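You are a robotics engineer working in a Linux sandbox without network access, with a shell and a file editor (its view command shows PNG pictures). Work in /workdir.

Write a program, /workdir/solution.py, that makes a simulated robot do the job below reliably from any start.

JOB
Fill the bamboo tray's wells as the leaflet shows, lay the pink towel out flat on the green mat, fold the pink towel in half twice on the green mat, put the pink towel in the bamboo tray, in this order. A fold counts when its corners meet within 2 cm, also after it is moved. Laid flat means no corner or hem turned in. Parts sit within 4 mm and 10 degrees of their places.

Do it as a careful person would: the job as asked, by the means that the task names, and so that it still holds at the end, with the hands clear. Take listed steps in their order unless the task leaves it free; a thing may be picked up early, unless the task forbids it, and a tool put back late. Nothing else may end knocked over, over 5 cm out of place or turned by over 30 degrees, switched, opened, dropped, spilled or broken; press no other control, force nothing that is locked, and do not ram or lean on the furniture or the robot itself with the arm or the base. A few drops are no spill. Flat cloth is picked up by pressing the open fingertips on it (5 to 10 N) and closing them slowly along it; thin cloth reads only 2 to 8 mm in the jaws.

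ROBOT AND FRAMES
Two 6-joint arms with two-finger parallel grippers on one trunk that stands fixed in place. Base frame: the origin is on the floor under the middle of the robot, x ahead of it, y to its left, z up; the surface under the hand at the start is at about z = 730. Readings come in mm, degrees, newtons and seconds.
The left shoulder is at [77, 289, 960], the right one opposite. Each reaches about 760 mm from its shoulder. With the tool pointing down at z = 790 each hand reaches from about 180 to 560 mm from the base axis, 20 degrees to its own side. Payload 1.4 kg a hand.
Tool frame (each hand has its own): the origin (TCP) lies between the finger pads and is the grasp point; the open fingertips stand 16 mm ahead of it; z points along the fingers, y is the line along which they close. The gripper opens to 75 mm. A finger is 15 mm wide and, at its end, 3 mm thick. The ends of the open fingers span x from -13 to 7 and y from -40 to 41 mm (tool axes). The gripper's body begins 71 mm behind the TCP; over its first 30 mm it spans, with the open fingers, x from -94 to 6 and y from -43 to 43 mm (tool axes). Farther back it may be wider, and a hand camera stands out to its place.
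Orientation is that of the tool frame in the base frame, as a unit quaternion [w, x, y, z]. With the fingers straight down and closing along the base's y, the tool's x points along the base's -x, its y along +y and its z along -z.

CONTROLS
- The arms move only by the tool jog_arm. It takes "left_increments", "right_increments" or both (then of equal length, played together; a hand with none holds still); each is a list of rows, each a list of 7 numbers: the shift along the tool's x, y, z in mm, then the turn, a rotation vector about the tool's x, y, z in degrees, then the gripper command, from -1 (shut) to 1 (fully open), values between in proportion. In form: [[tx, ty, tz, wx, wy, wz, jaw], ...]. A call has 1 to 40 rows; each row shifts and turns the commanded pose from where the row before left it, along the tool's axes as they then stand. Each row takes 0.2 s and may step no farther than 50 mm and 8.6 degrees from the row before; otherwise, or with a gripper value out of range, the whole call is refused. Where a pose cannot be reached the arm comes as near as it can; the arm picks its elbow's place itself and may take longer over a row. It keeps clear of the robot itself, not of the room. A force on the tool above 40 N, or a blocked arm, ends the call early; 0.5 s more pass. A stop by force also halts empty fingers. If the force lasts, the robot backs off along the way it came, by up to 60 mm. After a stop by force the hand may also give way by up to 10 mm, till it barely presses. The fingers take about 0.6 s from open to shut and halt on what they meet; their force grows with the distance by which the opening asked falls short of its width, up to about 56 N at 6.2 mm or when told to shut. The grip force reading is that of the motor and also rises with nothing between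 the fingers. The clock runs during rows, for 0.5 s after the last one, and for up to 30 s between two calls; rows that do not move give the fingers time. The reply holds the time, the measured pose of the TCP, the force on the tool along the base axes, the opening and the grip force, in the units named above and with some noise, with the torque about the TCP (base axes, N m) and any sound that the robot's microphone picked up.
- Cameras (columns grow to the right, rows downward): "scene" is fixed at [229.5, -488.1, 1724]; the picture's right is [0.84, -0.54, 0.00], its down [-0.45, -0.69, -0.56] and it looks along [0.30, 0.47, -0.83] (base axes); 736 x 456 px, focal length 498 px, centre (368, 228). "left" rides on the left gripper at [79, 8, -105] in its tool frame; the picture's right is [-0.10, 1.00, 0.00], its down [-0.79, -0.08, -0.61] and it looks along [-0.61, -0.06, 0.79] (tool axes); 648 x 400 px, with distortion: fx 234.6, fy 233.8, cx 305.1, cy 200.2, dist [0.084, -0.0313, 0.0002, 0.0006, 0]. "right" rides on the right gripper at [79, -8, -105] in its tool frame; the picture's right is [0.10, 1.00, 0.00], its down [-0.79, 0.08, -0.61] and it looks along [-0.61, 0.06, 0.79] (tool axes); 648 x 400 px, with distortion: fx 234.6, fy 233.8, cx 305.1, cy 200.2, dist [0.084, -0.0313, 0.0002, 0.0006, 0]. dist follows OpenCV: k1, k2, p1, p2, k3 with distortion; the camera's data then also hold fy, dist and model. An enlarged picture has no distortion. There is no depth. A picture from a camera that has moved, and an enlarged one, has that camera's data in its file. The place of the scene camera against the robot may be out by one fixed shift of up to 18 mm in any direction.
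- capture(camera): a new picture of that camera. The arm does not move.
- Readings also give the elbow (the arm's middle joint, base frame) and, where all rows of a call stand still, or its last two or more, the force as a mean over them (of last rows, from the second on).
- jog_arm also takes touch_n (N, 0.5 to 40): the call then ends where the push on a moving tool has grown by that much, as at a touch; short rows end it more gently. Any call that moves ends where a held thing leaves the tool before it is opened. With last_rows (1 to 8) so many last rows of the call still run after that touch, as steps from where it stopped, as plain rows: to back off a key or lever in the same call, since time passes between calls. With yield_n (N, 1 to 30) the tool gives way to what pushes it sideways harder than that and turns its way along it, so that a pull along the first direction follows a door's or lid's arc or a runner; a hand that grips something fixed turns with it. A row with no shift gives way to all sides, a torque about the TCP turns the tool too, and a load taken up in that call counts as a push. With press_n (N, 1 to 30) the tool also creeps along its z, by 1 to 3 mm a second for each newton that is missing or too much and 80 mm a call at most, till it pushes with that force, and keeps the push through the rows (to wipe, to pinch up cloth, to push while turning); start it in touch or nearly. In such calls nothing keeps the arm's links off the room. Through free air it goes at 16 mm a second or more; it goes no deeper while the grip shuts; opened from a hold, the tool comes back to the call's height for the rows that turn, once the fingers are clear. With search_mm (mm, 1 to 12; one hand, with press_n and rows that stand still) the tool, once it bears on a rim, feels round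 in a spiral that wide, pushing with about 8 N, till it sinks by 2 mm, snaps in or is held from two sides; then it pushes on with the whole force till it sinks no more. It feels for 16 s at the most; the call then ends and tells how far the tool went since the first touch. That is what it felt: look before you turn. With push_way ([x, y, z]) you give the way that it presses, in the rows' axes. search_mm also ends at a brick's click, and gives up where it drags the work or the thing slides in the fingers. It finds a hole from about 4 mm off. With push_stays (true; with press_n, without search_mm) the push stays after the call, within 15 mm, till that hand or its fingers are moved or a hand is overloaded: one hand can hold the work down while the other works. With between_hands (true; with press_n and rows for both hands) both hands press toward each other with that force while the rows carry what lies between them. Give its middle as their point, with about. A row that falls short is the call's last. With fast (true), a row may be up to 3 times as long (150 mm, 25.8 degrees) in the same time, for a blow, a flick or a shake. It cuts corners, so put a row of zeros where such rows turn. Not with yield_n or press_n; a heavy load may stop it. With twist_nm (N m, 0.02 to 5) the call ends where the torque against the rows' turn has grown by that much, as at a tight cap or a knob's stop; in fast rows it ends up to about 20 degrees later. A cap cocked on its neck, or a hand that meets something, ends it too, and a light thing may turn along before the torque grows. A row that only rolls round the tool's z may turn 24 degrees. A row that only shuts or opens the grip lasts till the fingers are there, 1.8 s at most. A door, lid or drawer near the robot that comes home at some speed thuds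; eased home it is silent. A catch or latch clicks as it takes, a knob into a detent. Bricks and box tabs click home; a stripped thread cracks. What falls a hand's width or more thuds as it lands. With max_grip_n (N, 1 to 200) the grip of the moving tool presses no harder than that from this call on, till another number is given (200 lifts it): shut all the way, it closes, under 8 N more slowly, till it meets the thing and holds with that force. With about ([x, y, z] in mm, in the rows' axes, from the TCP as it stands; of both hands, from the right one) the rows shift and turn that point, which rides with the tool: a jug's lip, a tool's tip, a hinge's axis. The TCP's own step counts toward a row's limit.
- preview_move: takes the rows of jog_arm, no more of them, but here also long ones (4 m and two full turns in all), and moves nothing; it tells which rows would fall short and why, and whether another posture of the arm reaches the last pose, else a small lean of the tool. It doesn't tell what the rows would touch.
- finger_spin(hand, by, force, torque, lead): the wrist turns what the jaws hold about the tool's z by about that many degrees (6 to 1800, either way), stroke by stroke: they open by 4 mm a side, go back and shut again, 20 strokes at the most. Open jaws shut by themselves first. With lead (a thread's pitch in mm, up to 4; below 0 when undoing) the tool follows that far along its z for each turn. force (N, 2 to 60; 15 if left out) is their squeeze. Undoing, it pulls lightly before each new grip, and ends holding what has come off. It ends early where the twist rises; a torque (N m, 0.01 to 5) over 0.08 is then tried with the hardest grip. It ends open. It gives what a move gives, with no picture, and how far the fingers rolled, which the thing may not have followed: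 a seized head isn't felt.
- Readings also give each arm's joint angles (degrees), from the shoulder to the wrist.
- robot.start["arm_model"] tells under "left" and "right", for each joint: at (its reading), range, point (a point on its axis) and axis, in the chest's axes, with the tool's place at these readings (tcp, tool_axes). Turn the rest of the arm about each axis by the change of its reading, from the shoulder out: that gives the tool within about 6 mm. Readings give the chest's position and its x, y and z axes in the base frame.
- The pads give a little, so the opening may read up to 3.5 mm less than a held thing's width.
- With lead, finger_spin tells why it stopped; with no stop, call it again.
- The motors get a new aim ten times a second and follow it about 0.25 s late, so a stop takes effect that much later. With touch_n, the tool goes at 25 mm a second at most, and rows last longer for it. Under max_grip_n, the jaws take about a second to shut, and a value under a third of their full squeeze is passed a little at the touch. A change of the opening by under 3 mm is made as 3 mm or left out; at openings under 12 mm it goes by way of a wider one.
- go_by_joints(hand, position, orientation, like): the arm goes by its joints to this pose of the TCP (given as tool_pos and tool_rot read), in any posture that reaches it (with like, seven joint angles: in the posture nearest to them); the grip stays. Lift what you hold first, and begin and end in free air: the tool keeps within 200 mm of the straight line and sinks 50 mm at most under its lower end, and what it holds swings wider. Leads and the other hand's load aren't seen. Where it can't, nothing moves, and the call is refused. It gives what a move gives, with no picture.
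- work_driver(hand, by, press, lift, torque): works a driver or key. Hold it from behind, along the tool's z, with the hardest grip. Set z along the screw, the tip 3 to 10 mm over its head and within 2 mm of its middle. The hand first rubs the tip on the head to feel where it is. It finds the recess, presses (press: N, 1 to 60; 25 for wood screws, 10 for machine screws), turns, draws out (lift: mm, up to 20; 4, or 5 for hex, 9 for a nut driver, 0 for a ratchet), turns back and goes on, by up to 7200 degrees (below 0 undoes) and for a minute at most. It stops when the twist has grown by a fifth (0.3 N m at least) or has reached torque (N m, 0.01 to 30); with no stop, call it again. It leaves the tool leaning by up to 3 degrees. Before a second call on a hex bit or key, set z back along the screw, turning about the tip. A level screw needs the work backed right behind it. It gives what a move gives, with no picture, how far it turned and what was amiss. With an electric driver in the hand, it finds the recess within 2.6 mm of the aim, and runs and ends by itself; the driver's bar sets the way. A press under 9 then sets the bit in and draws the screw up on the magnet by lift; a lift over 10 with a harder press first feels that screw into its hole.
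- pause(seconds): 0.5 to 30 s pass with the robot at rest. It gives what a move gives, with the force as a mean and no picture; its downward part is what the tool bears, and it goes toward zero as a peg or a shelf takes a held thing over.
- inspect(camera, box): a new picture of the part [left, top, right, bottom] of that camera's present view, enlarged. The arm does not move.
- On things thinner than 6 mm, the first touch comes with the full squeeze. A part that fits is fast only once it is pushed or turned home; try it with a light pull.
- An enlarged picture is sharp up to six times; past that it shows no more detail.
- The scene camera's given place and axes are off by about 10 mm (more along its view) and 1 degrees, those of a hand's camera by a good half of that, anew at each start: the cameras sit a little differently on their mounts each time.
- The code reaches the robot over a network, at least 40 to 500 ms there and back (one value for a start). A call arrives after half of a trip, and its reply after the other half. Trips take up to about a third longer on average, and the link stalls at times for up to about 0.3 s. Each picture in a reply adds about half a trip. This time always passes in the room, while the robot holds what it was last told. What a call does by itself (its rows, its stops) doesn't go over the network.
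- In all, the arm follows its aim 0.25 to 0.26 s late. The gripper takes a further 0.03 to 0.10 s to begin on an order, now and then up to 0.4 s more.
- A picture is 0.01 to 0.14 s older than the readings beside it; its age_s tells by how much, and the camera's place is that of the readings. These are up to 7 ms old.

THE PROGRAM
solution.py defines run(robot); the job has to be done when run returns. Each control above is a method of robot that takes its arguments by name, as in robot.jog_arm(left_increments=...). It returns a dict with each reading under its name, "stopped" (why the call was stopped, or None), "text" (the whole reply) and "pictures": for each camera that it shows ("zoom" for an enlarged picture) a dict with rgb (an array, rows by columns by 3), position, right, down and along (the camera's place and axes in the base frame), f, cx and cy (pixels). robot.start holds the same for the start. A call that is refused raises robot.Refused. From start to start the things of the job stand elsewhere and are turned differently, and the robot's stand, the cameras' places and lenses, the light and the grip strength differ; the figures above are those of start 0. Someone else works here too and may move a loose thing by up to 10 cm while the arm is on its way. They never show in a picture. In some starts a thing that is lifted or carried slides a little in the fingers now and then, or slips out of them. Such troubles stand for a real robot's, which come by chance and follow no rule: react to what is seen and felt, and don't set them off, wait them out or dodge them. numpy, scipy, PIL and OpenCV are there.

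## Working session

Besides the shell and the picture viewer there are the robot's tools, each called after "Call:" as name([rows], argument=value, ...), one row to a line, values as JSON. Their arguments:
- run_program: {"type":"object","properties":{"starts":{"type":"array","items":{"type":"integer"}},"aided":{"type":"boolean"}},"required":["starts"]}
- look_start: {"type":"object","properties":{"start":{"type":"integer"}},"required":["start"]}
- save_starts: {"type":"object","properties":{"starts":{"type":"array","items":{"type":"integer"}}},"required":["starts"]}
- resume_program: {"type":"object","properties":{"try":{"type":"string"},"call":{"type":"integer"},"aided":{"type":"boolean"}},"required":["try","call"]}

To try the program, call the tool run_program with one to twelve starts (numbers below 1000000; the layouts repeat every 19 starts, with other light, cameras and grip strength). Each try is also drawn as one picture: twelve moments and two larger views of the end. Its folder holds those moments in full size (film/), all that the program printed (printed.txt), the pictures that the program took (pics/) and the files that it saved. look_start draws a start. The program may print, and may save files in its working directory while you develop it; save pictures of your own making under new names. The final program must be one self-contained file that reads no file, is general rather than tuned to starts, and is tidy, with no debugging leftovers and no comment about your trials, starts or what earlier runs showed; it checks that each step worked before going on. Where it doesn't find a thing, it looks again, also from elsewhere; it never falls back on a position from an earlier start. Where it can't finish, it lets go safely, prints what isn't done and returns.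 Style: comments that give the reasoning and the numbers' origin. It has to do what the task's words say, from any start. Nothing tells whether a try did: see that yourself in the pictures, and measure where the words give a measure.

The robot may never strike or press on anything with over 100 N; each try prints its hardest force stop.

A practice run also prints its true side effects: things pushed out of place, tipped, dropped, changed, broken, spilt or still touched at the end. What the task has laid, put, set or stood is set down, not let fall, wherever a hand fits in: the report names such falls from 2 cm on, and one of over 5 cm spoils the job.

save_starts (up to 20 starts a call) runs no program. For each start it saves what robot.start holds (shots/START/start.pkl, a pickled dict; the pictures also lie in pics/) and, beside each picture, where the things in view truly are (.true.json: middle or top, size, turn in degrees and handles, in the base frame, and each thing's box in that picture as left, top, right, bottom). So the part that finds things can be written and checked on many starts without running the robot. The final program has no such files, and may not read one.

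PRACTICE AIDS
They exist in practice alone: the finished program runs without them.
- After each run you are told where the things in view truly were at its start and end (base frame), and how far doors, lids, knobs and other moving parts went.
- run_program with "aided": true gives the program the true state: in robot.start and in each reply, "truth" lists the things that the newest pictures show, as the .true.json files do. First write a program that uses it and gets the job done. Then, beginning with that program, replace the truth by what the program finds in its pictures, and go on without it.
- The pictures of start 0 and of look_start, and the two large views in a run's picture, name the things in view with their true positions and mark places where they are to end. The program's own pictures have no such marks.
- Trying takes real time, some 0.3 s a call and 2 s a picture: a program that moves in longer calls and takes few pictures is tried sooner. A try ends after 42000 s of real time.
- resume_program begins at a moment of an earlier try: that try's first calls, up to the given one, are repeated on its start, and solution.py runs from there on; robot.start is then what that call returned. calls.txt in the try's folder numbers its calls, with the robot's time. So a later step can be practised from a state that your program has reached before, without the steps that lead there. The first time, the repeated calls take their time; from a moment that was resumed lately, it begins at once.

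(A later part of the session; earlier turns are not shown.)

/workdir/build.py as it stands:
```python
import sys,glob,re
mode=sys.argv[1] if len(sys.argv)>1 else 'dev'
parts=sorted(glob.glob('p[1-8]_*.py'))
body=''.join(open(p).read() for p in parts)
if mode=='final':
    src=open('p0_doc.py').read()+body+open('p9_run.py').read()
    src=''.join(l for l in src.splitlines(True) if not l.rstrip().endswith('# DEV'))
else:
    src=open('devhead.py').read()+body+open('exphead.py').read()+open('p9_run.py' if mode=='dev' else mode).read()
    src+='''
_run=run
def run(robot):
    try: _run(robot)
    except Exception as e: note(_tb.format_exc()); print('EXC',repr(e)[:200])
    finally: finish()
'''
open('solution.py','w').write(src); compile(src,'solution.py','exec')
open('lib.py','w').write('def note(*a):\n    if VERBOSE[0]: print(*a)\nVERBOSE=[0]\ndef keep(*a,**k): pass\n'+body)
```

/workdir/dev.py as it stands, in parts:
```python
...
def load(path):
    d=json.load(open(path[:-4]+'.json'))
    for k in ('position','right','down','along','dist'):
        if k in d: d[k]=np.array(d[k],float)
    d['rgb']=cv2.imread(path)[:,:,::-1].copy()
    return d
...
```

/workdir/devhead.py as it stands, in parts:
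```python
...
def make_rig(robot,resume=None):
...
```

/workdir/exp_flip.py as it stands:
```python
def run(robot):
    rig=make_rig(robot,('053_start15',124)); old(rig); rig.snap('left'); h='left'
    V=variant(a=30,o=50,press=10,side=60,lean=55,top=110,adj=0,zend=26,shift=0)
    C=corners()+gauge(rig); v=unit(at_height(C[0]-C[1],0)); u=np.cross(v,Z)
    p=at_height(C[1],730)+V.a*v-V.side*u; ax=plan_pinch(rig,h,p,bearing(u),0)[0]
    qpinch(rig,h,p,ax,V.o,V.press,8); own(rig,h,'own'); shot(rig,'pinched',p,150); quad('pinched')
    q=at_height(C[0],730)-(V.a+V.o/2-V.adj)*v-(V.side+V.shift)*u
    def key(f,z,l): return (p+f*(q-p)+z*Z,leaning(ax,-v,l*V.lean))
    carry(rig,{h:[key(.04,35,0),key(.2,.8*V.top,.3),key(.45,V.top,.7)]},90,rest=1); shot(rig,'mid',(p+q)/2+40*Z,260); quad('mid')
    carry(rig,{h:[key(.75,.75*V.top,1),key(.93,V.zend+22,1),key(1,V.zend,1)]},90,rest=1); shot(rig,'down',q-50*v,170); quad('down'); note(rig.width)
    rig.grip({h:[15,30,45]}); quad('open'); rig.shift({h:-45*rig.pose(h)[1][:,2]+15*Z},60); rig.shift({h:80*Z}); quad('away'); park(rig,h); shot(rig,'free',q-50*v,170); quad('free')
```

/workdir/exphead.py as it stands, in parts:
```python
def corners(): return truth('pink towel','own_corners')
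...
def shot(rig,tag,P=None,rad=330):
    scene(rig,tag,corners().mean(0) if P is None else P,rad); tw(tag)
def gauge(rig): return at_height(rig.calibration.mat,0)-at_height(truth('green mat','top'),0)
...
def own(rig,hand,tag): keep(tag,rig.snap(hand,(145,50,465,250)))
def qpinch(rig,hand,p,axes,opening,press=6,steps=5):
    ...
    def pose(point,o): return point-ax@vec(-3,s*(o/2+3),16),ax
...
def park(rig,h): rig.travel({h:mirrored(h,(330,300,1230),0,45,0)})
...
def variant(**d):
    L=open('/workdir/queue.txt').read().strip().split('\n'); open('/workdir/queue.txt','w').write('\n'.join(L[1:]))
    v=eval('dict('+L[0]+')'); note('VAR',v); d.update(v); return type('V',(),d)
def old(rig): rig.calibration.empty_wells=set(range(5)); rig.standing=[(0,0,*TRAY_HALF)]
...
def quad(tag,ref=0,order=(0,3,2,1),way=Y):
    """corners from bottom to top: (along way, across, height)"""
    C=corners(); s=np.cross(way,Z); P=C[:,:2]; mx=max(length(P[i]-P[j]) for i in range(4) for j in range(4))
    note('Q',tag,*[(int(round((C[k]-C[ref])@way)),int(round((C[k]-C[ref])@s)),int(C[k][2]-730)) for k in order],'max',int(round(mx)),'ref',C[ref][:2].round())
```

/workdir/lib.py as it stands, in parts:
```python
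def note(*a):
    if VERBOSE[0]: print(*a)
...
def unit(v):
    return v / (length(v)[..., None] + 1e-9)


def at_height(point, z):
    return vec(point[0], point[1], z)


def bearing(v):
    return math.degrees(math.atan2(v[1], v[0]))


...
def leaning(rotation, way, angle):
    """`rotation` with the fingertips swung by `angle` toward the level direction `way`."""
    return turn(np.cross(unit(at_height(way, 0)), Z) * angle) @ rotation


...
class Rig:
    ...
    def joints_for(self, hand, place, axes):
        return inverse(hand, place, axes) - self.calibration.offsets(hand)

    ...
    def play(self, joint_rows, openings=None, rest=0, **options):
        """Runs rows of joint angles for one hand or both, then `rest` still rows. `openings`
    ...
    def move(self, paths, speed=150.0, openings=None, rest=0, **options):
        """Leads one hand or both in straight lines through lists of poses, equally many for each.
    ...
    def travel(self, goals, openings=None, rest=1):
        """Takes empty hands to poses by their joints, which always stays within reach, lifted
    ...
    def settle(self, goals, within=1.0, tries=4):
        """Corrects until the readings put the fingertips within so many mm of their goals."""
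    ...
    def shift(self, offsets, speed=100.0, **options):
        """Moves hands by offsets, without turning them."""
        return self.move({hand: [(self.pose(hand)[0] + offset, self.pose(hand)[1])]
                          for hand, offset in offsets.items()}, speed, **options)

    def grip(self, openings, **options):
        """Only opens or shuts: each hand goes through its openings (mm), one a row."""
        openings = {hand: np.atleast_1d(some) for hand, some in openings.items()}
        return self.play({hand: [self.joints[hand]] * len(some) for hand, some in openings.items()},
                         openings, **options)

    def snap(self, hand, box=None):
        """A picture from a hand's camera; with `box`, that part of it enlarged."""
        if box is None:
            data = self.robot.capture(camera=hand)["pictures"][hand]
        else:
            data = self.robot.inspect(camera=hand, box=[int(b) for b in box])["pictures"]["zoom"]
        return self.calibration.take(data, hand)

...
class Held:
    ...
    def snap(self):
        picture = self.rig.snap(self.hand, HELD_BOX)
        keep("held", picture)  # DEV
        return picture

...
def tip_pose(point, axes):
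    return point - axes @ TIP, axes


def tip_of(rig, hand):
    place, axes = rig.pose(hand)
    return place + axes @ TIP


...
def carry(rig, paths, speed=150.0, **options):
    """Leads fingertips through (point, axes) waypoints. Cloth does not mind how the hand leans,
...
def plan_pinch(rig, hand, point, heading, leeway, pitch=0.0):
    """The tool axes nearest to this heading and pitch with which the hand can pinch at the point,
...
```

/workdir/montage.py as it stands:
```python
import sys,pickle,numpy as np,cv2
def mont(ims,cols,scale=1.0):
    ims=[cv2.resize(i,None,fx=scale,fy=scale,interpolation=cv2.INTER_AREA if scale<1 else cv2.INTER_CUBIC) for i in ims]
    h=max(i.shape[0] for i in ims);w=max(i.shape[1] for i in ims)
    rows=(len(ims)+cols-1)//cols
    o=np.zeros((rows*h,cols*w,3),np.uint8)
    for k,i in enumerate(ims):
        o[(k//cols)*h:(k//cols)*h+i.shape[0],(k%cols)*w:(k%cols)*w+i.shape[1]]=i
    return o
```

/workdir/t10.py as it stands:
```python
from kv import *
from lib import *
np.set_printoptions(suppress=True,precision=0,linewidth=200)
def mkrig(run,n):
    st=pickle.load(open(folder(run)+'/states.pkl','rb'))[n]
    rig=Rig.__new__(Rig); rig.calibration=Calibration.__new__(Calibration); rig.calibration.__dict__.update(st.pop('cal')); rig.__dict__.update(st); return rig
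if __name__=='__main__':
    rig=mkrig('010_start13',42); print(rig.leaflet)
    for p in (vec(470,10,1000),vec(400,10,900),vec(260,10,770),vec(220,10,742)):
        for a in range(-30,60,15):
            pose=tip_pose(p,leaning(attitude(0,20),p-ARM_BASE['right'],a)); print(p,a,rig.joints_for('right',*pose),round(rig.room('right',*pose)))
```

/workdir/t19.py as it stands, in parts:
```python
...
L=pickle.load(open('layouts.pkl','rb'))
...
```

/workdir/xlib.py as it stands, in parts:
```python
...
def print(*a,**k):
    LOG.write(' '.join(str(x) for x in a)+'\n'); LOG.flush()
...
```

```bash
cd /workdir && rm -f v/a.png; ./last 2 ' Q |PINCH|Error|Trouble|VAR|AT' 110; python kv.py 061_start15 turn,down,free 3 480
```

```text
== 061_start15
#141 0s VAR {'z': 110}
#141 0s Q start (0, 0, 3) (-1, 10, 7) (3, 13, 13) (-11, 3, 21) max 17 ref [387. 361.]
#147 263s PINCH right [-1.3 -1.4  9.1] [ 3.7 15.3  9.3] 11.7
#148 265s AT [320. 109. 788.] centre [330. 160. 759.] axis -94
#148 265s Q  (0, 0, 3) (0, 11, 8) (4, 13, 13) (-9, 4, 21) max 16 ref [386. 263.]
#149 268s AT [319.  17. 838.] centre [322.  52. 787.] axis -90
#149 268s Q  (0, 0, 3) (0, 11, 7) (5, 12, 13) (-6, 6, 20) max 13 ref [364. 143.]
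#150 270s AT [320. -63. 839.] centre [323. -29. 788.] axis -88
#150 270s Q  (0, 0, 3) (1, 10, 7) (6, 11, 13) (-5, 5, 20) max 13 ref [362.  63.]
#151 273s AT [ 350. -110.  840.] centre [342. -80. 788.] axis -70
#151 273s Q  (0, 0, 3) (-1, 10, 7) (5, 11, 13) (-6, 5, 20) max 12 ref [354.  17.]
#152 276s AT [ 408. -107.  841.] centre [386. -90. 788.] axis -36
#152 276s Q  (0, 0, 3) (0, 10, 8) (5, 12, 13) (-6, 5, 20) max 12 ref [346.  -5.]
#154 279s AT [457. -67. 842.] centre [428. -68. 788.] axis -3
#154 279s Q  (0, 0, 3) (1, 9, 8) (6, 11, 13) (-5, 4, 20) max 12 ref [353. -17.]
#155 281s AT [490. -49. 795.] centre [445. -57. 761.] axis 9
#155 281s Q  (0, 0, 3) (0, 9, 8) (6, 10, 13) (-6, 3, 20) max 13 ref [350. -19.]
#156 283s AT [513. -51. 747.] centre [451. -57. 745.] axis 10
#156 283s Q  (0, 0, 3) (-1, 9, 8) (4, 10, 13) (-7, 3, 20) max 13 ref [349. -19.]
    raise Trouble(f"the way is out of the {hand} arm's reach")
<run_path>.Trouble: the way is out of the right arm's reach
== 062_start15
#141 0s VAR {'z': 60}
#141 0s Q start (0, 0, 3) (-1, 10, 7) (3, 13, 13) (-11, 3, 21) max 17 ref [387. 361.]
#147 263s PINCH right [-1.1 -2.   9. ] [ 2.6 13.6  9.4] 12.1
#148 265s AT [320. 108. 759.] centre [332. 166. 747.] axis -90
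#148 265s Q  (0, 0, 3) (-1, 11, 8) (3, 12, 13) (-12, 3, 21) max 17 ref [384. 277.]
#149 267s AT [318.  15. 789.] centre [325.  66. 760.] axis -88
#149 267s Q  (0, 0, 3) (-1, 10, 7) (2, 12, 13) (-10, 4, 21) max 15 ref [371. 175.]
#150 269s AT [319. -62. 789.] centre [326. -11. 760.] axis -87
#150 269s Q  (0, 0, 3) (-1, 10, 7) (3, 11, 13) (-9, 3, 21) max 15 ref [371.  98.]
#151 272s AT [ 351. -110.  790.] centre [342. -61. 760.] axis -69
#151 272s Q  (0, 0, 3) (0, 9, 7) (4, 12, 13) (-9, 3, 21) max 16 ref [354.  54.]
#152 276s AT [ 408. -108.  791.] centre [376. -74. 760.] axis -38
#152 276s Q  (0, 0, 3) (-1, 10, 8) (3, 12, 13) (-9, 3, 21) max 15 ref [332.  29.]
#154 279s AT [453. -70. 787.] centre [410. -60. 757.] axis -9
#154 279s Q  (0, 0, 3) (-1, 9, 8) (4, 11, 13) (-9, 2, 21) max 15 ref [325.   8.]
#155 280s AT [490. -49. 768.] centre [434. -49. 750.] axis 5
#155 280s Q  (0, 0, 3) (-1, 10, 8) (4, 11, 13) (-9, 3, 21) max 16 ref [334.  -2.]
#156 282s AT [515. -49. 748.] centre [448. -47. 745.] axis 6
#156 282s Q  (0, 0, 3) (-1, 10, 8) (3, 11, 13) (-9, 3, 21) max 15 ref [345.  -1.]
    raise Trouble(f"the way is out of the {hand} arm's reach")
<run_path>.Trouble: the way is out of the right arm's reach
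```

View /workdir/v/a.png

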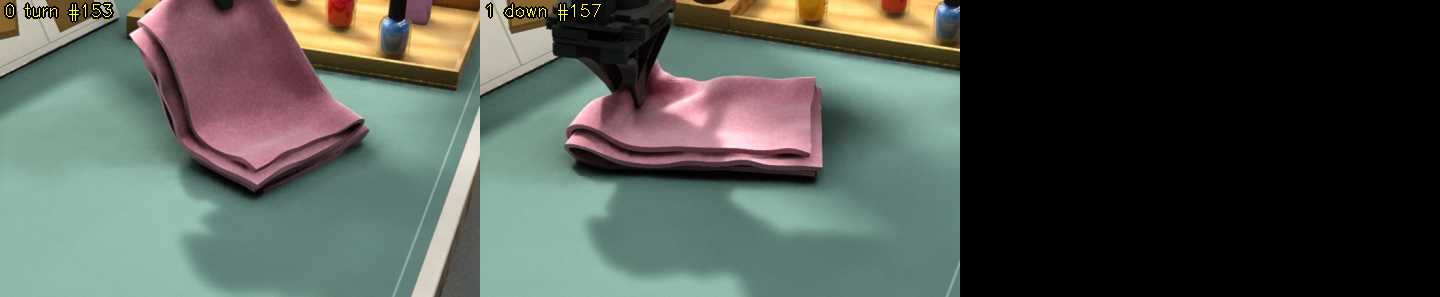

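```bash
cd /workdir
cat t19.py | head -40; cat > t32.py <<'E'
import json,glob,numpy as np
for n in range(19):
    T={}
    for f in glob.glob(f'shots/{n}/pics/*.true.json')+glob.glob(f'shots/{n+19}/pics/*.true.json'):
        d=json.load(open(f)); d=d if isinstance(d,list) else d.get('things',d)
        for t in d: T.setdefault(t['name'],{}).update(t)
    C=np.array(T['pink towel']['own_corners']); m=T['green mat']['top']
    d=C[3]-C[2]; L=T.get('leaflet',{})
    oth=[(k,np.round(v.get('centre',v.get('top'))[:2]).astype(int).tolist()) for k,v in T.items() if v.get('centre',v.get('top'))[1]>m[1]+200 and k!='pink towel']
    print(n,m[:2],C[:,:2].astype(int).tolist(),round(np.degrees(np.arctan2(d[1],d[0]))),round(np.hypot(*d[:2])),L.get('centre'),L.get('yaw'),oth)
E
python t32.py
```

```text
from t10 import *
import time
L=pickle.load(open('layouts.pkl','rb'))
names=['base coat bottle','colour coat bottle','gloss coat bottle','nail oil bottle','sanding block']
UV=[(50,35),(0,-30),(-50,-95),(-50,40),(48,-100)]
LAY={0:(560,65,450,-255,-90),1:(460,165,350,-155,-90),2:(510,-35,400,-355,-90),3:(560,-35,450,-355,-90),4:(510,15,425,-244,-175),5:(560,-35,508,-296,-175),6:(610,-35,500,-355,-90),7:(560,65,455,-206,-76),8:(560,115,494,-111,161),9:(510,15,400,-305,-90),10:(460,65,350,-255,-90),11:(510,115,400,-205,-90),12:(510,-35,411,-335,-88),14:(510,165,400,-155,-90),17:(560,15,450,-305,-90)}
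def fake(n):
    rig=mkrig('026_start15',127); c=rig.calibration; c.state[:36]=0; m=LAY[n]; c.state[36:42]=(m[0],m[1],0,*m[2:]); c.empty_wells=set(range(5))
    lf=L[n].get('leaflet'); rig.leaflet=to_base((*lf['centre'][:2],lf['yaw']+90),(-96+40,0,0))+Z*(lf['yaw']+90) if lf else None
    return rig
if __name__=='__main__':
  for n in LAY:
    rig=fake(n); c=rig.calibration; feet=[to_base(c.tray,(*uv,735)) for uv in UV]; s=f'{n} lf{rig.leaflet}'; t=time.time()
    for k in range(5):
        rig.standing=[(*from_base(c.tray,f)[:2],18,18) for f in feet]
        try:
            h,ax,spin=plan_grasp(rig,k,feet,c.tray[2]); w=way_to_well(c.tray,feet[k],k,feet[:k]+feet[k+1:])
            s+=f' | {h[0]} h{bearing(-ax[:,0]):.0f} p{math.degrees(math.asin(-ax[2,0])):.0f} s{spin:.0f} n{len(w)}'
        except Trouble as e: s+=' | X'
        feet[k]=well_of(c,k)
    print(s,round(time.time()-t,1))
0 [560.0, 65.0] [[498, 336], [398, 247], [350, 171], [616, 284]] 23 289 None None []
1 [460.0, 165.0] [[463, 478], [352, 400], [303, 321], [552, 417]] 21 267 [697.0, 117.0, 863.0] -89.0 []
2 [510.0, -35.0] [[581, 228], [466, 157], [403, 98], [661, 161]] 14 266 [699.0, -78.0, 863.0] -85.0 []
3 [560.0, -35.0] [[634, 271], [517, 205], [454, 159], [714, 190]] 7 262 None None []
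4 [510.0, 15.0] [[572, 317], [453, 256], [382, 179], [642, 247]] 15 269 None None []
5 [560.0, -35.0] [[587, 258], [492, 160], [445, 90], [692, 205]] 25 272 None None []
6 [610.0, -35.0] [[656, 228], [540, 166], [472, 119], [735, 155]] 8 265 None None []
7 [560.0, 65.0] [[580, 365], [453, 321], [381, 274], [647, 277]] 1 266 None None []
8 [560.0, 115.0] [[610, 407], [486, 353], [418, 314], [690, 313]] 0 272 None None []
9 [510.0, 15.0] [[479, 296], [383, 202], [327, 128], [563, 257]] 29 269 None None []
10 [460.0, 65.0] [[515, 359], [412, 275], [356, 193], [628, 304]] 22 294 [679.0, 59.0, 863.0] -105.0 []
11 [510.0, 115.0] [[549, 379], [456, 305], [372, 226], [632, 308]] 18 273 None None []
12 [510.0, -35.0] [[501, 236], [386, 165], [324, 108], [585, 154]] 10 265 [742.0, -97.0, 863.0] -78.0 []
13 [460.0, 65.0] [[390, 349], [308, 241], [270, 169], [502, 301]] 30 267 [680.0, -93.0, 863.0] -82.0 []
14 [510.0, 165.0] [[526, 454], [417, 374], [367, 295], [621, 391]] 21 272 [709.0, 50.0, 863.0] -84.0 []
15 [510.0, -35.0] [[554, 289], [438, 221], [368, 155], [628, 228]] 16 270 None None []
16 [510.0, 115.0] [[427, 390], [326, 299], [277, 234], [517, 355]] 27 269 [719.0, 133.0, 863.0] -87.0 []
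17 [560.0, 15.0] [[587, 304], [468, 242], [396, 168], [655, 241]] 16 269 None None []
18 [460.0, 165.0] [[370, 462], [262, 378], [214, 286], [482, 399]] 23 291 [703.0, 114.0, 863.0] -105.0 []
```

```bash
cd /workdir && rm -f v/a.png; python kv.py 013_start15; cat cv.py | head -30; ./lg 013_start15 'TOWEL|AREA|PAIR|SPAN|pinched' 190
```

```text
0:survey#20 1:survey#20 2:survey#20 3:survey#20 4:survey#20 5:survey#20 6:survey#20 7:survey#20 8:look#22 9:look#24 10:cloth#24 11:touch#31 12:shut#33 13:look#38 14:look#40 15:cloth#40 16:touch#47 17:shut#49 18:touch#56 19:shut#58 20:up#60 21:taut#62 22:laid#64 23:look#68 24:look#70 25:look#72 26:cloth#72 27:touch#80 28:shut#82 29:touch#89 30:shut#91 31:up#93 32:taut#95 33:laid#97 34:look#101 35:look#103 36:look#105 37:cloth#105
"""cloth views: cv.py runs [cols] [scale]"""
from kv import *
from lib import *
ims=[]
for r in sys.argv[1].split(','):
    K=kept(r)
    for i,p in enumerate(K):
        if p.tag!='cloth': continue
        mid=(p.outline.max(0)+p.outline.min(0))/2; pl=Plan(mid[:2]-(210,270),mid[:2]+(210,270),1); im=pl.view(p,735)
        if K[i-2].tag=='look':
            o=pl.view(K[i-2],735); m=im.max(-1)<6; im[m]=o[m]
        im=u8(im); px=lambda q:np.int32((q[...,:2]-pl.low)[...,::-1])
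        cv2.polylines(im,[px(p.outline)],True,(255,255,0))
        for t in p.tips: cv2.line(im,px(t[0]),px(t[0]+20*t[1]),(0,0,255),2)
        C=tr(p,'pink towel','own_corners')
        im=u8(im[::-1,::-1]); f=lambda q:(np.array([540,420])-px(q)).tolist()
        if C is not None:
            C=C+at_height(p.state[36:39],0)-at_height(tr(p,'green mat','top'),0)
            for k,q in enumerate(C): cv2.circle(im,f(q),3,(255,0,0),-1); cv2.putText(im,str(k),f(q),0,.7,(255,255,255),2)
        sc=float(sys.argv[3]) if len(sys.argv)>3 else .7
        ims.append(label(cv2.resize(im,None,fx=sc,fy=sc,interpolation=cv2.INTER_AREA),f'{r.split("start")[-1]} #{p.n} {p.area/1000:.0f}'))
save('b',mont(ims,int(sys.argv[2]) if len(sys.argv)>2 else 4))
#24 26s TOWEL seen [[554, 289, 733], [438, 221, 733], [368, 155, 733], [628, 228, 733]] 0.26 top 802.0 sides [134, 96, 270, 95] [229, 190]
#24 26s AREA 30100 [(array([624., 219.]), 96), (array([565., 276.]), 106), (array([460., 282.]), 110), (array([366., 151.]), 83)]
#24 26s PAIR [623.8 218.6 735. ] [366.1 150.5 735. ] 14.8 15.0 0.0
#33 41s pinched [0.5 3.  1.4] 3.9
#34 46s TOWEL towed [[369, 214, 735], [352, 32, 733], [312, -172, 739], [583, 87, 733]] 0.48 top 786.0 sides [182, 207, 374, 248] [390, 237]
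#40 57s TOWEL seen [[369, 214, 735], [352, 32, 733], [319, -169, 733], [583, 87, 733]] 0.51 top 774.0 sides [182, 203, 367, 248] [386, 237]
#40 57s AREA 57260 [(array([ 308., -171.]), 67), (array([574.,  80.]), 100), (array([424., 203.]), 111), (array([364., 205.]), 83)]
#40 57s PAIR [574.   80.4 735. ] [ 308.  -171.3  735. ] 43.4 15.0 0.0
#49 68s pinched [ 1.  -1.3  3. ] 3.1
#58 81s pinched [9.1 4.7 1.3] 5.9
#60 86s TOWEL up [[410, 215, 740], [452, -146, 773], [473, -134, 1002], [467, 182, 992]] 0.16 top 1015.0 sides [364, 230, 316, 260] [440, 394]
#61 88s SPAN 320.6 {'left': 2.7, 'right': 5.9}
#62 88s TOWEL taut [[419, 216, 743], [458, -146, 772], [474, -133, 1001], [465, 181, 995]] 0.15 top 1014.0 sides [365, 229, 314, 258] [437, 395]
#64 93s TOWEL laid [[501, 192, 736], [428, -217, 734], [307, -138, 745], [308, 177, 747]] 0.8 top 764.0 sides [415, 144, 315, 193] [382, 412]
#72 105s TOWEL seen [[498, 192, 736], [428, -217, 734], [309, -145, 767], [290, 195, 760]] 0.82 top 768.0 sides [414, 142, 340, 209] [387, 435]
#72 105s AREA 93156 [(array([ 243., -187.]), 107), (array([ 420., -221.]), 100), (array([495., 184.]), 94)]
#72 105s PAIR [495.3 183.6 735. ] [ 420.1 -221.5  735. ] 79.5 0.0 5.0
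#82 121s pinched [-4.9  2.4  1.9] 3.9
#91 137s pinched [-2.7 -0.2  1.5] 3.5
#93 141s TOWEL up [[450, 207, 996], [457, -158, 995], [443, -183, 749], [414, 231, 748]] 0.11 top 1006.0 sides [365, 247, 415, 251] [461, 462]
#94 143s SPAN 368.9 {'left': 3.9, 'right': 3.5}
#95 143s TOWEL taut [[451, 206, 1002], [457, -156, 997], [471, -172, 751], [440, 232, 754]] 0.12 top 1011.0 sides [362, 246, 405, 249] [454, 458]
#97 148s TOWEL laid [[289, 205, 742], [296, -158, 737], [502, -178, 733], [485, 240, 733]] 0.87 top 758.0 sides [363, 207, 418, 199] [438, 440]
#105 160s TOWEL seen [[209, 225, 734], [229, -188, 735], [502, -178, 733], [485, 240, 733]] 1.0 top 738.0 sides [413, 273, 418, 276] [498, 498]
#105 160s AREA 116776 [(array([ 224., -189.]), 95), (array([ 494., -183.]), 94), (array([482., 232.]), 95), (array([205., 220.]), 94)]
```

```bash
cd /workdir && rm -f v/a.png v/b.png; python cv.py 013_start15 4 .7; python kv.py 013_start15 8,9,21,22 4 380; python - <<'E'
import cv2,numpy as np
a,b=cv2.imread('v/a.png'),cv2.imread('v/b.png'); w=max(a.shape[1],b.shape[1])
cv2.imwrite('v/a.png',np.vstack([np.pad(x,((0,0),(0,w-x.shape[1]),(0,0))) for x in(b,a)]))
E
```

```text
(no output)
```

View /workdir/v/a.png

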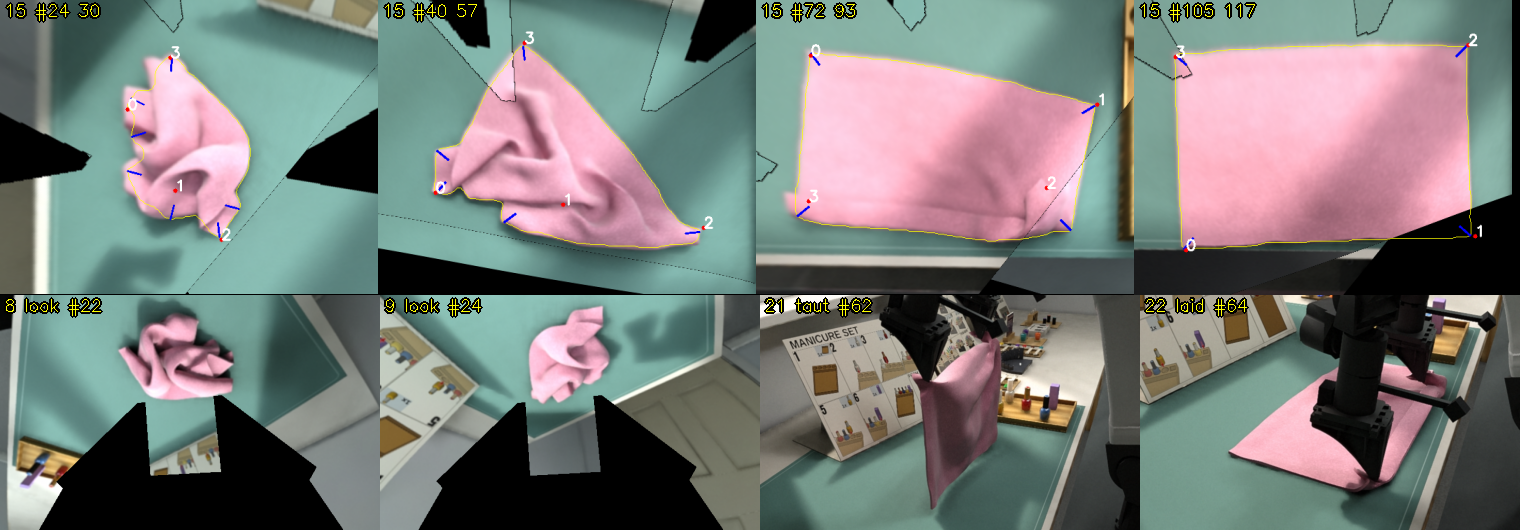

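```bash
cd /workdir && cat >> exphead.py <<'E'
def spinch(rig,hand,p,axes,opening,press,steps,slide):
    above=tip_pose(at_height(p,750+10*abs(axes[2,0])),axes)
    rig.travel({hand:tip_pose(at_height(p,800),axes)},{hand:opening},rest=0)
    rig.move({hand:[above]},120,{hand:opening}); rig.settle({hand:above},1.5,2)
    down=[round(float(k),3) for k in -axes[2]]
    rig.grip({hand:[opening]*12},press_n=press,push_way=down); t0=tip_of(rig,hand)-at_height(p,730)
    fs=np.linspace(0,1,steps+1)[1:]; P,A=rig.pose(hand)
    while len(fs) and not rig.play({hand:[rig.joints_for(hand,P+f*slide,A) for f in fs]},{hand:opening*(1-fs)},press_n=press,push_way=down): fs=fs[1:][opening*(1-fs[1:])<rig.width[hand]-2]
    rig.grip({hand:[0,0]})
    note('PINCH',hand,t0,tip_of(rig,hand)-at_height(p,730),rig.width[hand]); return rig.width[hand]>1
E
cat > exp.py <<'E'
def run(robot):
    rig=make_rig(robot,('053_start15',124)); old(rig); rig.snap('left'); h='left'
    V=variant(a=28,o=48,press=10,side=42,lean=55,top=110,adj=0,zend=26,slide=22,steps=12)
    C=corners()+gauge(rig); v=unit(at_height(C[0]-C[1],0)); u=np.cross(v,Z); quad('start')
    p=at_height(C[1],730)+V.a*v-V.side*u; ax=plan_pinch(rig,h,p,bearing(u),0)[0]
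    spinch(rig,h,p,ax,V.o,V.press,V.steps,V.slide*v); own(rig,h,'own'); quad('pinched')
    q=at_height(C[0],730)-(V.a+V.o/2-V.adj)*v-V.side*u; p=at_height(tip_of(rig,h),730)
    def key(f,z,l): return (p+f*(q-p)+z*Z,leaning(ax,-v,l*V.lean))
    carry(rig,{h:[key(.04,35,0),key(.2,.8*V.top,.3),key(.45,V.top,.7),key(.75,.75*V.top,1),key(.93,V.zend+18,1),key(1,V.zend,1)]},90,rest=1); shot(rig,'down',q-50*v,170); quad('down'); note(rig.width,tip_of(rig,h)-q)
    P,A=rig.pose(h); up=A[:,1]*np.sign(A[2,1]); os=np.linspace(10,44,5)[1:]
    rig.play({h:[rig.joints_for(h,P+up*(o-10)/2,A) for o in os]},{h:os},rest=1); quad('open'); shot(rig,'open',q-50*v,170)
    rig.shift({h:60*v+8*Z},60); rig.shift({h:80*Z}); quad('away'); park(rig,h); shot(rig,'free',q-50*v,170); quad('free')
E
python build.py exp.py; printf "lean=55\nlean=70,zend=40\nlean=70,zend=40,slide=30,side=32\n" > queue.txt
```

```text
(no output)
```

Call:
resume_program(try="053_start15", call=124, aided=true)

```text
start 15: the program ran to its end; ended at 243 s after 15 calls; force stops 0; side effects: none; picture: runs/063_start15/film.png
truly, at the start (base frame, mm): base coat bottle middle [435.0, -405.0, 772.0], turned -90.0 degrees; colour coat bottle middle [370.0, -355.0, 772.0], turned -90.0 degrees; gloss coat bottle middle [305.0, -305.0, 772.0], turned -90.0 degrees; nail oil bottle middle [440.0, -305.0, 772.0], turned -90.0 degrees; sanding block middle [300.0, -403.0, 772.0], turned -90.0 degrees; pink towel middle [484.0, 207.0, 755.0], its own corners [[554.0, 289.0, 733.0], [438.0, 221.0, 733.0], [368.0, 155.0, 733.0], [628.0, 228.0, 733.0]], 26% lying open; green mat top [510.0, -35.0, 730.0], turned 90.0 degrees; bamboo tray top [373.0, -355.0, 735.0], turned -90.0 degrees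; bamboo tray middle [400.0, -355.0, 743.0], turned -90.0 degrees; swatch stick middle [474.0, -568.0, 748.0], turned 89.0 degrees; swatch stick middle [508.0, -568.0, 748.0], turned 90.0 degrees
truly, at the end (base frame, mm): base coat bottle middle [435.0, -405.0, 772.0], turned -90.0 degrees; colour coat bottle middle [370.0, -355.0, 772.0], turned -90.0 degrees; gloss coat bottle middle [305.0, -305.0, 772.0], turned -90.0 degrees; nail oil bottle middle [440.0, -305.0, 772.0], turned -90.0 degrees; sanding block middle [300.0, -403.0, 772.0], turned -90.0 degrees; pink towel middle [343.0, 258.0, 745.0], its own corners [[391.0, 361.0, 733.0], [409.0, 315.0, 774.0], [421.0, 347.0, 766.0], [401.0, 359.0, 736.0]], 26% lying open; green mat top [510.0, -35.0, 730.0], turned 90.0 degrees; bamboo tray top [373.0, -355.0, 735.0], turned -90.0 degrees; bamboo tray middle [400.0, -355.0, 743.0], turned -90.0 degrees; swatch stick middle [474.0, -568.0, 748.0], turned 89.0 degrees; swatch stick middle [508.0, -568.0, 748.0], turned 90.0 degrees; swatch stick middle [541.0, -568.0, 748.0], turned 91.0 degrees; stick rest middle [560.0, -570.0, 737.0], turned -90.0 degrees; swatch stick middle [579.0, -568.0, 748.0], turned 89.0 degrees
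```

Call:
resume_program(try="053_start15", call=124, aided=true)

```text
start 15: the program ran to its end; ended at 237 s after 12 calls; force stops 0; side effects: mani towel is still touched; picture: runs/064_start15/film.png
truly, at the start (base frame, mm): base coat bottle middle [435.0, -405.0, 772.0], turned -90.0 degrees; colour coat bottle middle [370.0, -355.0, 772.0], turned -90.0 degrees; gloss coat bottle middle [305.0, -305.0, 772.0], turned -90.0 degrees; nail oil bottle middle [440.0, -305.0, 772.0], turned -90.0 degrees; sanding block middle [300.0, -403.0, 772.0], turned -90.0 degrees; pink towel middle [484.0, 207.0, 755.0], its own corners [[554.0, 289.0, 733.0], [438.0, 221.0, 733.0], [368.0, 155.0, 733.0], [628.0, 228.0, 733.0]], 26% lying open; green mat top [510.0, -35.0, 730.0], turned 90.0 degrees; bamboo tray top [373.0, -355.0, 735.0], turned -90.0 degrees; bamboo tray middle [400.0, -355.0, 743.0], turned -90.0 degrees; swatch stick middle [474.0, -568.0, 748.0], turned 89.0 degrees; swatch stick middle [508.0, -568.0, 748.0], turned 90.0 degrees
truly, at the end (base frame, mm): base coat bottle middle [435.0, -405.0, 772.0], turned -90.0 degrees; colour coat bottle middle [370.0, -355.0, 772.0], turned -90.0 degrees; gloss coat bottle middle [305.0, -305.0, 772.0], turned -90.0 degrees; nail oil bottle middle [440.0, -305.0, 772.0], turned -90.0 degrees; sanding block middle [300.0, -403.0, 772.0], turned -90.0 degrees; pink towel middle [342.0, 254.0, 745.0], its own corners [[392.0, 357.0, 734.0], [416.0, 300.0, 764.0], [425.0, 325.0, 769.0], [402.0, 355.0, 738.0]], 26% lying open; green mat top [510.0, -35.0, 730.0], turned 90.0 degrees; bamboo tray top [373.0, -355.0, 735.0], turned -90.0 degrees; bamboo tray middle [400.0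, -355.0, 743.0], turned -90.0 degrees; swatch stick middle [474.0, -568.0, 748.0], turned 89.0 degrees; swatch stick middle [508.0, -568.0, 748.0], turned 90.0 degrees; swatch stick middle [541.0, -568.0, 748.0], turned 91.0 degrees; stick rest middle [560.0, -570.0, 737.0], turned -90.0 degrees; swatch stick middle [579.0, -568.0, 748.0], turned 89.0 degrees
EXC Trouble("the way is out of the left arm's reach")
```

Call:
resume_program(try="053_start15", call=124, aided=true)

```text
start 15: the program ran to its end; ended at 236 s after 11 calls; force stops 0; side effects: mani towel is still touched; picture: runs/065_start15/film.png
truly, at the start (base frame, mm): base coat bottle middle [435.0, -405.0, 772.0], turned -90.0 degrees; colour coat bottle middle [370.0, -355.0, 772.0], turned -90.0 degrees; gloss coat bottle middle [305.0, -305.0, 772.0], turned -90.0 degrees; nail oil bottle middle [440.0, -305.0, 772.0], turned -90.0 degrees; sanding block middle [300.0, -403.0, 772.0], turned -90.0 degrees; pink towel middle [484.0, 207.0, 755.0], its own corners [[554.0, 289.0, 733.0], [438.0, 221.0, 733.0], [368.0, 155.0, 733.0], [628.0, 228.0, 733.0]], 26% lying open; green mat top [510.0, -35.0, 730.0], turned 90.0 degrees; bamboo tray top [373.0, -355.0, 735.0], turned -90.0 degrees; bamboo tray middle [400.0, -355.0, 743.0], turned -90.0 degrees; swatch stick middle [474.0, -568.0, 748.0], turned 89.0 degrees; swatch stick middle [508.0, -568.0, 748.0], turned 90.0 degrees
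truly, at the end (base frame, mm): base coat bottle middle [435.0, -405.0, 772.0], turned -90.0 degrees; colour coat bottle middle [370.0, -355.0, 772.0], turned -90.0 degrees; gloss coat bottle middle [305.0, -305.0, 772.0], turned -90.0 degrees; nail oil bottle middle [440.0, -305.0, 772.0], turned -90.0 degrees; sanding block middle [300.0, -403.0, 772.0], turned -90.0 degrees; pink towel middle [346.0, 263.0, 745.0], its own corners [[391.0, 361.0, 734.0], [417.0, 312.0, 778.0], [429.0, 328.0, 773.0], [402.0, 359.0, 739.0]], 26% lying open; green mat top [510.0, -35.0, 730.0], turned 90.0 degrees; bamboo tray top [373.0, -355.0, 735.0], turned -90.0 degrees; bamboo tray middle [400.0, -355.0, 743.0], turned -90.0 degrees; swatch stick middle [474.0, -568.0, 748.0], turned 89.0 degrees; swatch stick middle [508.0, -568.0, 748.0], turned 90.0 degrees; swatch stick middle [541.0, -568.0, 748.0], turned 91.0 degrees; stick rest middle [560.0, -570.0, 737.0], turned -90.0 degrees; swatch stick middle [579.0, -568.0, 748.0], turned 89.0 degrees
EXC Trouble("the way is out of the left arm's reach")
```

```bash
cd /workdir && rm -f v/a.png; ./last 3 ' Q (pinched|down|open|free)|PINCH|Error|Trouble|VAR|left.: ' 130; python kv.py 064_start15 down,open,free 3 480
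```

```text
== 063_start15
#125 0s VAR {'lean': 55}
#130 227s PINCH left [-1.5  0.5  7.1] [-2.   9.7  7.3] 7.4
#131 227s Q pinched (0, 0, 4) (-2, 11, 8) (-386, 13, 14) (-388, 4, 3) max 388 ref [391. 360.]
#133 233s Q down (0, 0, 4) (-2, 11, 9) (-53, 17, 49) (-60, 12, 35) max 61 ref [391. 361.]
#133 233s {'left': 6.2, 'right': 39.8} [10.5 11.5 36.4]
#134 235s Q open (0, 0, 4) (-2, 10, 9) (-41, 32, 38) (-61, 20, 33) max 64 ref [391. 361.]
#139 243s Q free (0, 0, 3) (-2, 10, 6) (-14, 30, 36) (-46, 18, 44) max 49 ref [391. 361.]
== 064_start15
#125 0s VAR {'lean': 70, 'zend': 40}
#131 228s PINCH left [-0.1 -0.8  7.5] [-0.1  8.7  7.2] 7.4
#132 228s Q pinched (0, 0, 4) (-2, 10, 9) (-390, 11, 15) (-386, 2, 3) max 390 ref [392. 357.]
#134 235s Q down (0, 0, 4) (-2, 10, 9) (-41, 11, 66) (-59, 4, 57) max 59 ref [392. 357.]
#134 235s {'left': 4.3, 'right': 39.8} [ 9.2 10.6 45.7]
#135 236s Q open (0, 0, 4) (-2, 10, 8) (-31, 33, 39) (-57, 24, 34) max 62 ref [392. 357.]
    raise Trouble(f"the way is out of the {hand} arm's reach")
<run_path>.Trouble: the way is out of the left arm's reach
== 065_start15
#125 0s VAR {'lean': 70, 'zend': 40, 'slide': 30, 'side': 32}
#130 227s PINCH left [-2.   0.2  6.9] [-2.4 12.6  7.1] 7.0
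#131 227s Q pinched (0, 0, 4) (-2, 11, 8) (-381, 14, 10) (-390, 6, 3) max 390 ref [391. 361.]
#133 234s Q down (0, 0, 4) (-2, 11, 9) (-40, 17, 68) (-62, 10, 61) max 63 ref [391. 361.]
#133 234s {'left': 4.7, 'right': 39.8} [10.2 15.6 54.5]
#134 236s Q open (0, 0, 4) (-2, 11, 9) (-34, 38, 42) (-49, 26, 48) max 55 ref [391. 361.]
    raise Trouble(f"the way is out of the {hand} arm's reach")
<run_path>.Trouble: the way is out of the left arm's reach
```

View /workdir/v/a.png

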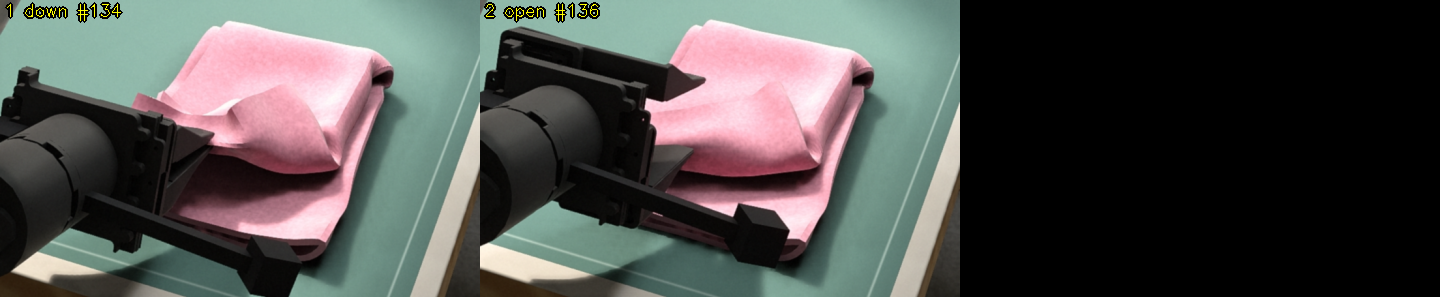

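```bash
cd /workdir
./lg 063_start15 'jog' 330 | sed -n '5,9p'; ./lg 057_start15 'jog' 300 | sed -n '4,9p'
```

```text
#130 227s   jog 2  l [351.4, -14.1, 753.8] F[0.6, -4.4, 10.8] w7.4 g32.5 
#132 233s   jog 27  l [356.0, 332.5, 775.8] F[-1.6, -2.2, 1.3] w6.2 g27.6 
#134 235s   jog 5  l [353.7, 322.5, 790.3] F[2.5, 2.4, -2.0] w44.5 g0.1 
#136 237s   jog 8  l [353.9, 384.0, 798.9] F[-1.8, -2.0, 1.1] w44.1 g0.1 
#137 239s   jog 7  l [353.6, 384.2, 879.7] F[1.1, 0.3, -0.7] w44.1 g0.2 
#129 226s   jog 8 {'press_n': 10, 'push_way': [-0.0, -0.0, 1.0]} l [349.9, -21.2, 754.1] F[0.9, -1.4, 13.9] w9.0 g33.5 
#132 230s   jog 16  l [351.9, 139.7, 846.0] F[0.9, 0.3, 0.0] w7.4 g25.2 
#134 234s   jog 15  l [348.0, 322.7, 764.0] F[-2.0, -2.0, 1.2] w7.0 g24.1 
#136 240s   jog 3  l [345.8, 321.3, 766.6] F[-0.2, -0.7, 2.2] w44.9 g0.0 
#137 242s   jog 7  l [344.5, 359.9, 803.3] F[-0.1, 0.3, -1.5] w45.2 g0.0 
#138 244s   jog 7  l [344.5, 360.4, 882.4] F[0.5, 0.7, -1.4] w45.2 g0.1 
```

```bash
cd /workdir
cat > exp.py <<'E'
def run(robot):
    rig=make_rig(robot,('053_start15',124)); old(rig); rig.snap('left'); h='left'
    V=variant(a=26,o=50,press=10,side=55,lean=55,top=110,adj=4,zend=24,roll=0,rake=0,steps=8)
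    C=corners()+gauge(rig); v=unit(at_height(C[0]-C[1],0)); u=np.cross(v,Z)
    p=at_height(C[1],730)+V.a*v-V.side*u; ax=plan_pinch(rig,h,p,bearing(u),0)[0]
    qpinch(rig,h,p,leaning(ax,v,V.roll),V.o,V.press,V.steps); own(rig,h,'own'); quad('pinched')
    q=at_height(C[0],730)-(V.a+V.o/2-V.adj)*v-V.side*u
    def key(f,z,l): return (p+f*(q-p)+z*Z,leaning(ax,-v,l*V.lean))
    carry(rig,{h:[key(.04,35,0)]},70)
    carry(rig,{h:[key(.2,.8*V.top,.3),key(.45,V.top,.7),key(.75,.75*V.top,1),key(.9,V.zend+25,1)]},100)
    carry(rig,{h:[key(1,V.zend,1)]},60,rest=1); shot(rig,'down',q-50*v,170); quad('down'); note('W',rig.width[h],tip_of(rig,h)-q)
    rig.grip({h:[15,30,45]}); quad('open'); rig.shift({h:-45*rig.pose(h)[1][:,2]+15*Z},60); rig.shift({h:60*Z}); quad('away')
    if V.rake:
        a2=leaning(ax,v,15); e=at_height(C[0],730)-45*u
        carry(rig,{h:[(e-125*v+80*Z,a2)]},150,openings={h:0}); carry(rig,{h:[(e-115*v+V.rake*Z,a2)]},80); note('W',tip_of(rig,h)-e); quad('rake0')
        carry(rig,{h:[(e+15*v+V.rake*Z,a2)]},60); rig.shift({h:60*Z})
    park(rig,h); shot(rig,'free',q-50*v,170); quad('free')
E
python build.py exp.py; printf "a=26,rake=26\na=20,roll=8\na=38,o=56,side=60,rake=26\na=15,o=56,roll=8\n" > queue.txt
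```

```text
(no output)
```

Call:
resume_program(try="053_start15", call=124, aided=true)

```text
start 15: the program ran to its end; ended at 263 s after 19 calls; force stops 0; side effects: none; picture: runs/066_start15/film.png
truly, at the start (base frame, mm): base coat bottle middle [435.0, -405.0, 772.0], turned -90.0 degrees; colour coat bottle middle [370.0, -355.0, 772.0], turned -90.0 degrees; gloss coat bottle middle [305.0, -305.0, 772.0], turned -90.0 degrees; nail oil bottle middle [440.0, -305.0, 772.0], turned -90.0 degrees; sanding block middle [300.0, -403.0, 772.0], turned -90.0 degrees; pink towel middle [484.0, 207.0, 755.0], its own corners [[554.0, 289.0, 733.0], [438.0, 221.0, 733.0], [368.0, 155.0, 733.0], [628.0, 228.0, 733.0]], 26% lying open; green mat top [510.0, -35.0, 730.0], turned 90.0 degrees; bamboo tray top [373.0, -355.0, 735.0], turned -90.0 degrees; bamboo tray middle [400.0, -355.0, 743.0], turned -90.0 degrees; swatch stick middle [474.0, -568.0, 748.0], turned 89.0 degrees; swatch stick middle [508.0, -568.0, 748.0], turned 90.0 degrees
truly, at the end (base frame, mm): base coat bottle middle [435.0, -405.0, 772.0], turned -90.0 degrees; colour coat bottle middle [370.0, -355.0, 772.0], turned -90.0 degrees; gloss coat bottle middle [305.0, -305.0, 772.0], turned -90.0 degrees; nail oil bottle middle [440.0, -305.0, 772.0], turned -90.0 degrees; sanding block middle [300.0, -403.0, 772.0], turned -90.0 degrees; pink towel middle [336.0, 259.0, 742.0], its own corners [[386.0, 365.0, 733.0], [388.0, 354.0, 751.0], [400.0, 366.0, 743.0], [396.0, 364.0, 738.0]], 27% lying open; green mat top [510.0, -35.0, 730.0], turned 90.0 degrees; bamboo tray top [373.0, -355.0, 735.0], turned -90.0 degrees; bamboo tray middle [400.0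, -355.0, 743.0], turned -90.0 degrees; swatch stick middle [474.0, -568.0, 748.0], turned 89.0 degrees; swatch stick middle [508.0, -568.0, 748.0], turned 90.0 degrees; swatch stick middle [541.0, -568.0, 748.0], turned 91.0 degrees; stick rest middle [560.0, -570.0, 737.0], turned -90.0 degrees; swatch stick middle [579.0, -568.0, 748.0], turned 89.0 degrees
```

Call:
resume_program(try="053_start15", call=124, aided=true)

```text
start 15: the program ran to its end; ended at 245 s after 16 calls; force stops 0; side effects: none; picture: runs/067_start15/film.png
truly, at the start (base frame, mm): base coat bottle middle [435.0, -405.0, 772.0], turned -90.0 degrees; colour coat bottle middle [370.0, -355.0, 772.0], turned -90.0 degrees; gloss coat bottle middle [305.0, -305.0, 772.0], turned -90.0 degrees; nail oil bottle middle [440.0, -305.0, 772.0], turned -90.0 degrees; sanding block middle [300.0, -403.0, 772.0], turned -90.0 degrees; pink towel middle [484.0, 207.0, 755.0], its own corners [[554.0, 289.0, 733.0], [438.0, 221.0, 733.0], [368.0, 155.0, 733.0], [628.0, 228.0, 733.0]], 26% lying open; green mat top [510.0, -35.0, 730.0], turned 90.0 degrees; bamboo tray top [373.0, -355.0, 735.0], turned -90.0 degrees; bamboo tray middle [400.0, -355.0, 743.0], turned -90.0 degrees; swatch stick middle [474.0, -568.0, 748.0], turned 89.0 degrees; swatch stick middle [508.0, -568.0, 748.0], turned 90.0 degrees
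truly, at the end (base frame, mm): base coat bottle middle [435.0, -405.0, 772.0], turned -90.0 degrees; colour coat bottle middle [370.0, -355.0, 772.0], turned -90.0 degrees; gloss coat bottle middle [305.0, -305.0, 772.0], turned -90.0 degrees; nail oil bottle middle [440.0, -305.0, 772.0], turned -90.0 degrees; sanding block middle [300.0, -403.0, 772.0], turned -90.0 degrees; pink towel middle [335.0, 258.0, 743.0], its own corners [[386.0, 366.0, 733.0], [391.0, 348.0, 756.0], [398.0, 361.0, 747.0], [396.0, 365.0, 738.0]], 26% lying open; green mat top [510.0, -35.0, 730.0], turned 90.0 degrees; bamboo tray top [373.0, -355.0, 735.0], turned -90.0 degrees; bamboo tray middle [400.0, -355.0, 743.0], turned -90.0 degrees; swatch stick middle [474.0, -568.0, 748.0], turned 89.0 degrees; swatch stick middle [508.0, -568.0, 748.0], turned 90.0 degrees; swatch stick middle [541.0, -568.0, 748.0], turned 91.0 degrees; stick rest middle [560.0, -570.0, 737.0], turned -90.0 degrees; swatch stick middle [579.0, -568.0, 748.0], turned 89.0 degrees
```

Call:
resume_program(try="053_start15", call=124, aided=true)

```text
start 15: the program ran to its end; ended at 254 s after 19 calls; force stops 0; side effects: none; picture: runs/068_start15/film.png
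truly, at the start (base frame, mm): base coat bottle middle [435.0, -405.0, 772.0], turned -90.0 degrees; colour coat bottle middle [370.0, -355.0, 772.0], turned -90.0 degrees; gloss coat bottle middle [305.0, -305.0, 772.0], turned -90.0 degrees; nail oil bottle middle [440.0, -305.0, 772.0], turned -90.0 degrees; sanding block middle [300.0, -403.0, 772.0], turned -90.0 degrees; pink towel middle [484.0, 207.0, 755.0], its own corners [[554.0, 289.0, 733.0], [438.0, 221.0, 733.0], [368.0, 155.0, 733.0], [628.0, 228.0, 733.0]], 26% lying open; green mat top [510.0, -35.0, 730.0], turned 90.0 degrees; bamboo tray top [373.0, -355.0, 735.0], turned -90.0 degrees; bamboo tray middle [400.0, -355.0, 743.0], turned -90.0 degrees; swatch stick middle [474.0, -568.0, 748.0], turned 89.0 degrees; swatch stick middle [508.0, -568.0, 748.0], turned 90.0 degrees
truly, at the end (base frame, mm): base coat bottle middle [435.0, -405.0, 772.0], turned -90.0 degrees; colour coat bottle middle [370.0, -355.0, 772.0], turned -90.0 degrees; gloss coat bottle middle [305.0, -305.0, 772.0], turned -90.0 degrees; nail oil bottle middle [440.0, -305.0, 772.0], turned -90.0 degrees; sanding block middle [300.0, -403.0, 772.0], turned -90.0 degrees; pink towel middle [335.0, 257.0, 742.0], its own corners [[387.0, 359.0, 733.0], [394.0, 352.0, 752.0], [400.0, 365.0, 743.0], [397.0, 357.0, 738.0]], 27% lying open; green mat top [510.0, -35.0, 730.0], turned 90.0 degrees; bamboo tray top [373.0, -355.0, 735.0], turned -90.0 degrees; bamboo tray middle [400.0, -355.0, 743.0], turned -90.0 degrees; swatch stick middle [474.0, -568.0, 748.0], turned 89.0 degrees; swatch stick middle [508.0, -568.0, 748.0], turned 90.0 degrees; swatch stick middle [541.0, -568.0, 748.0], turned 91.0 degrees; stick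 rest middle [560.0, -570.0, 737.0], turned -90.0 degrees; swatch stick middle [579.0, -568.0, 748.0], turned 89.0 degrees
```

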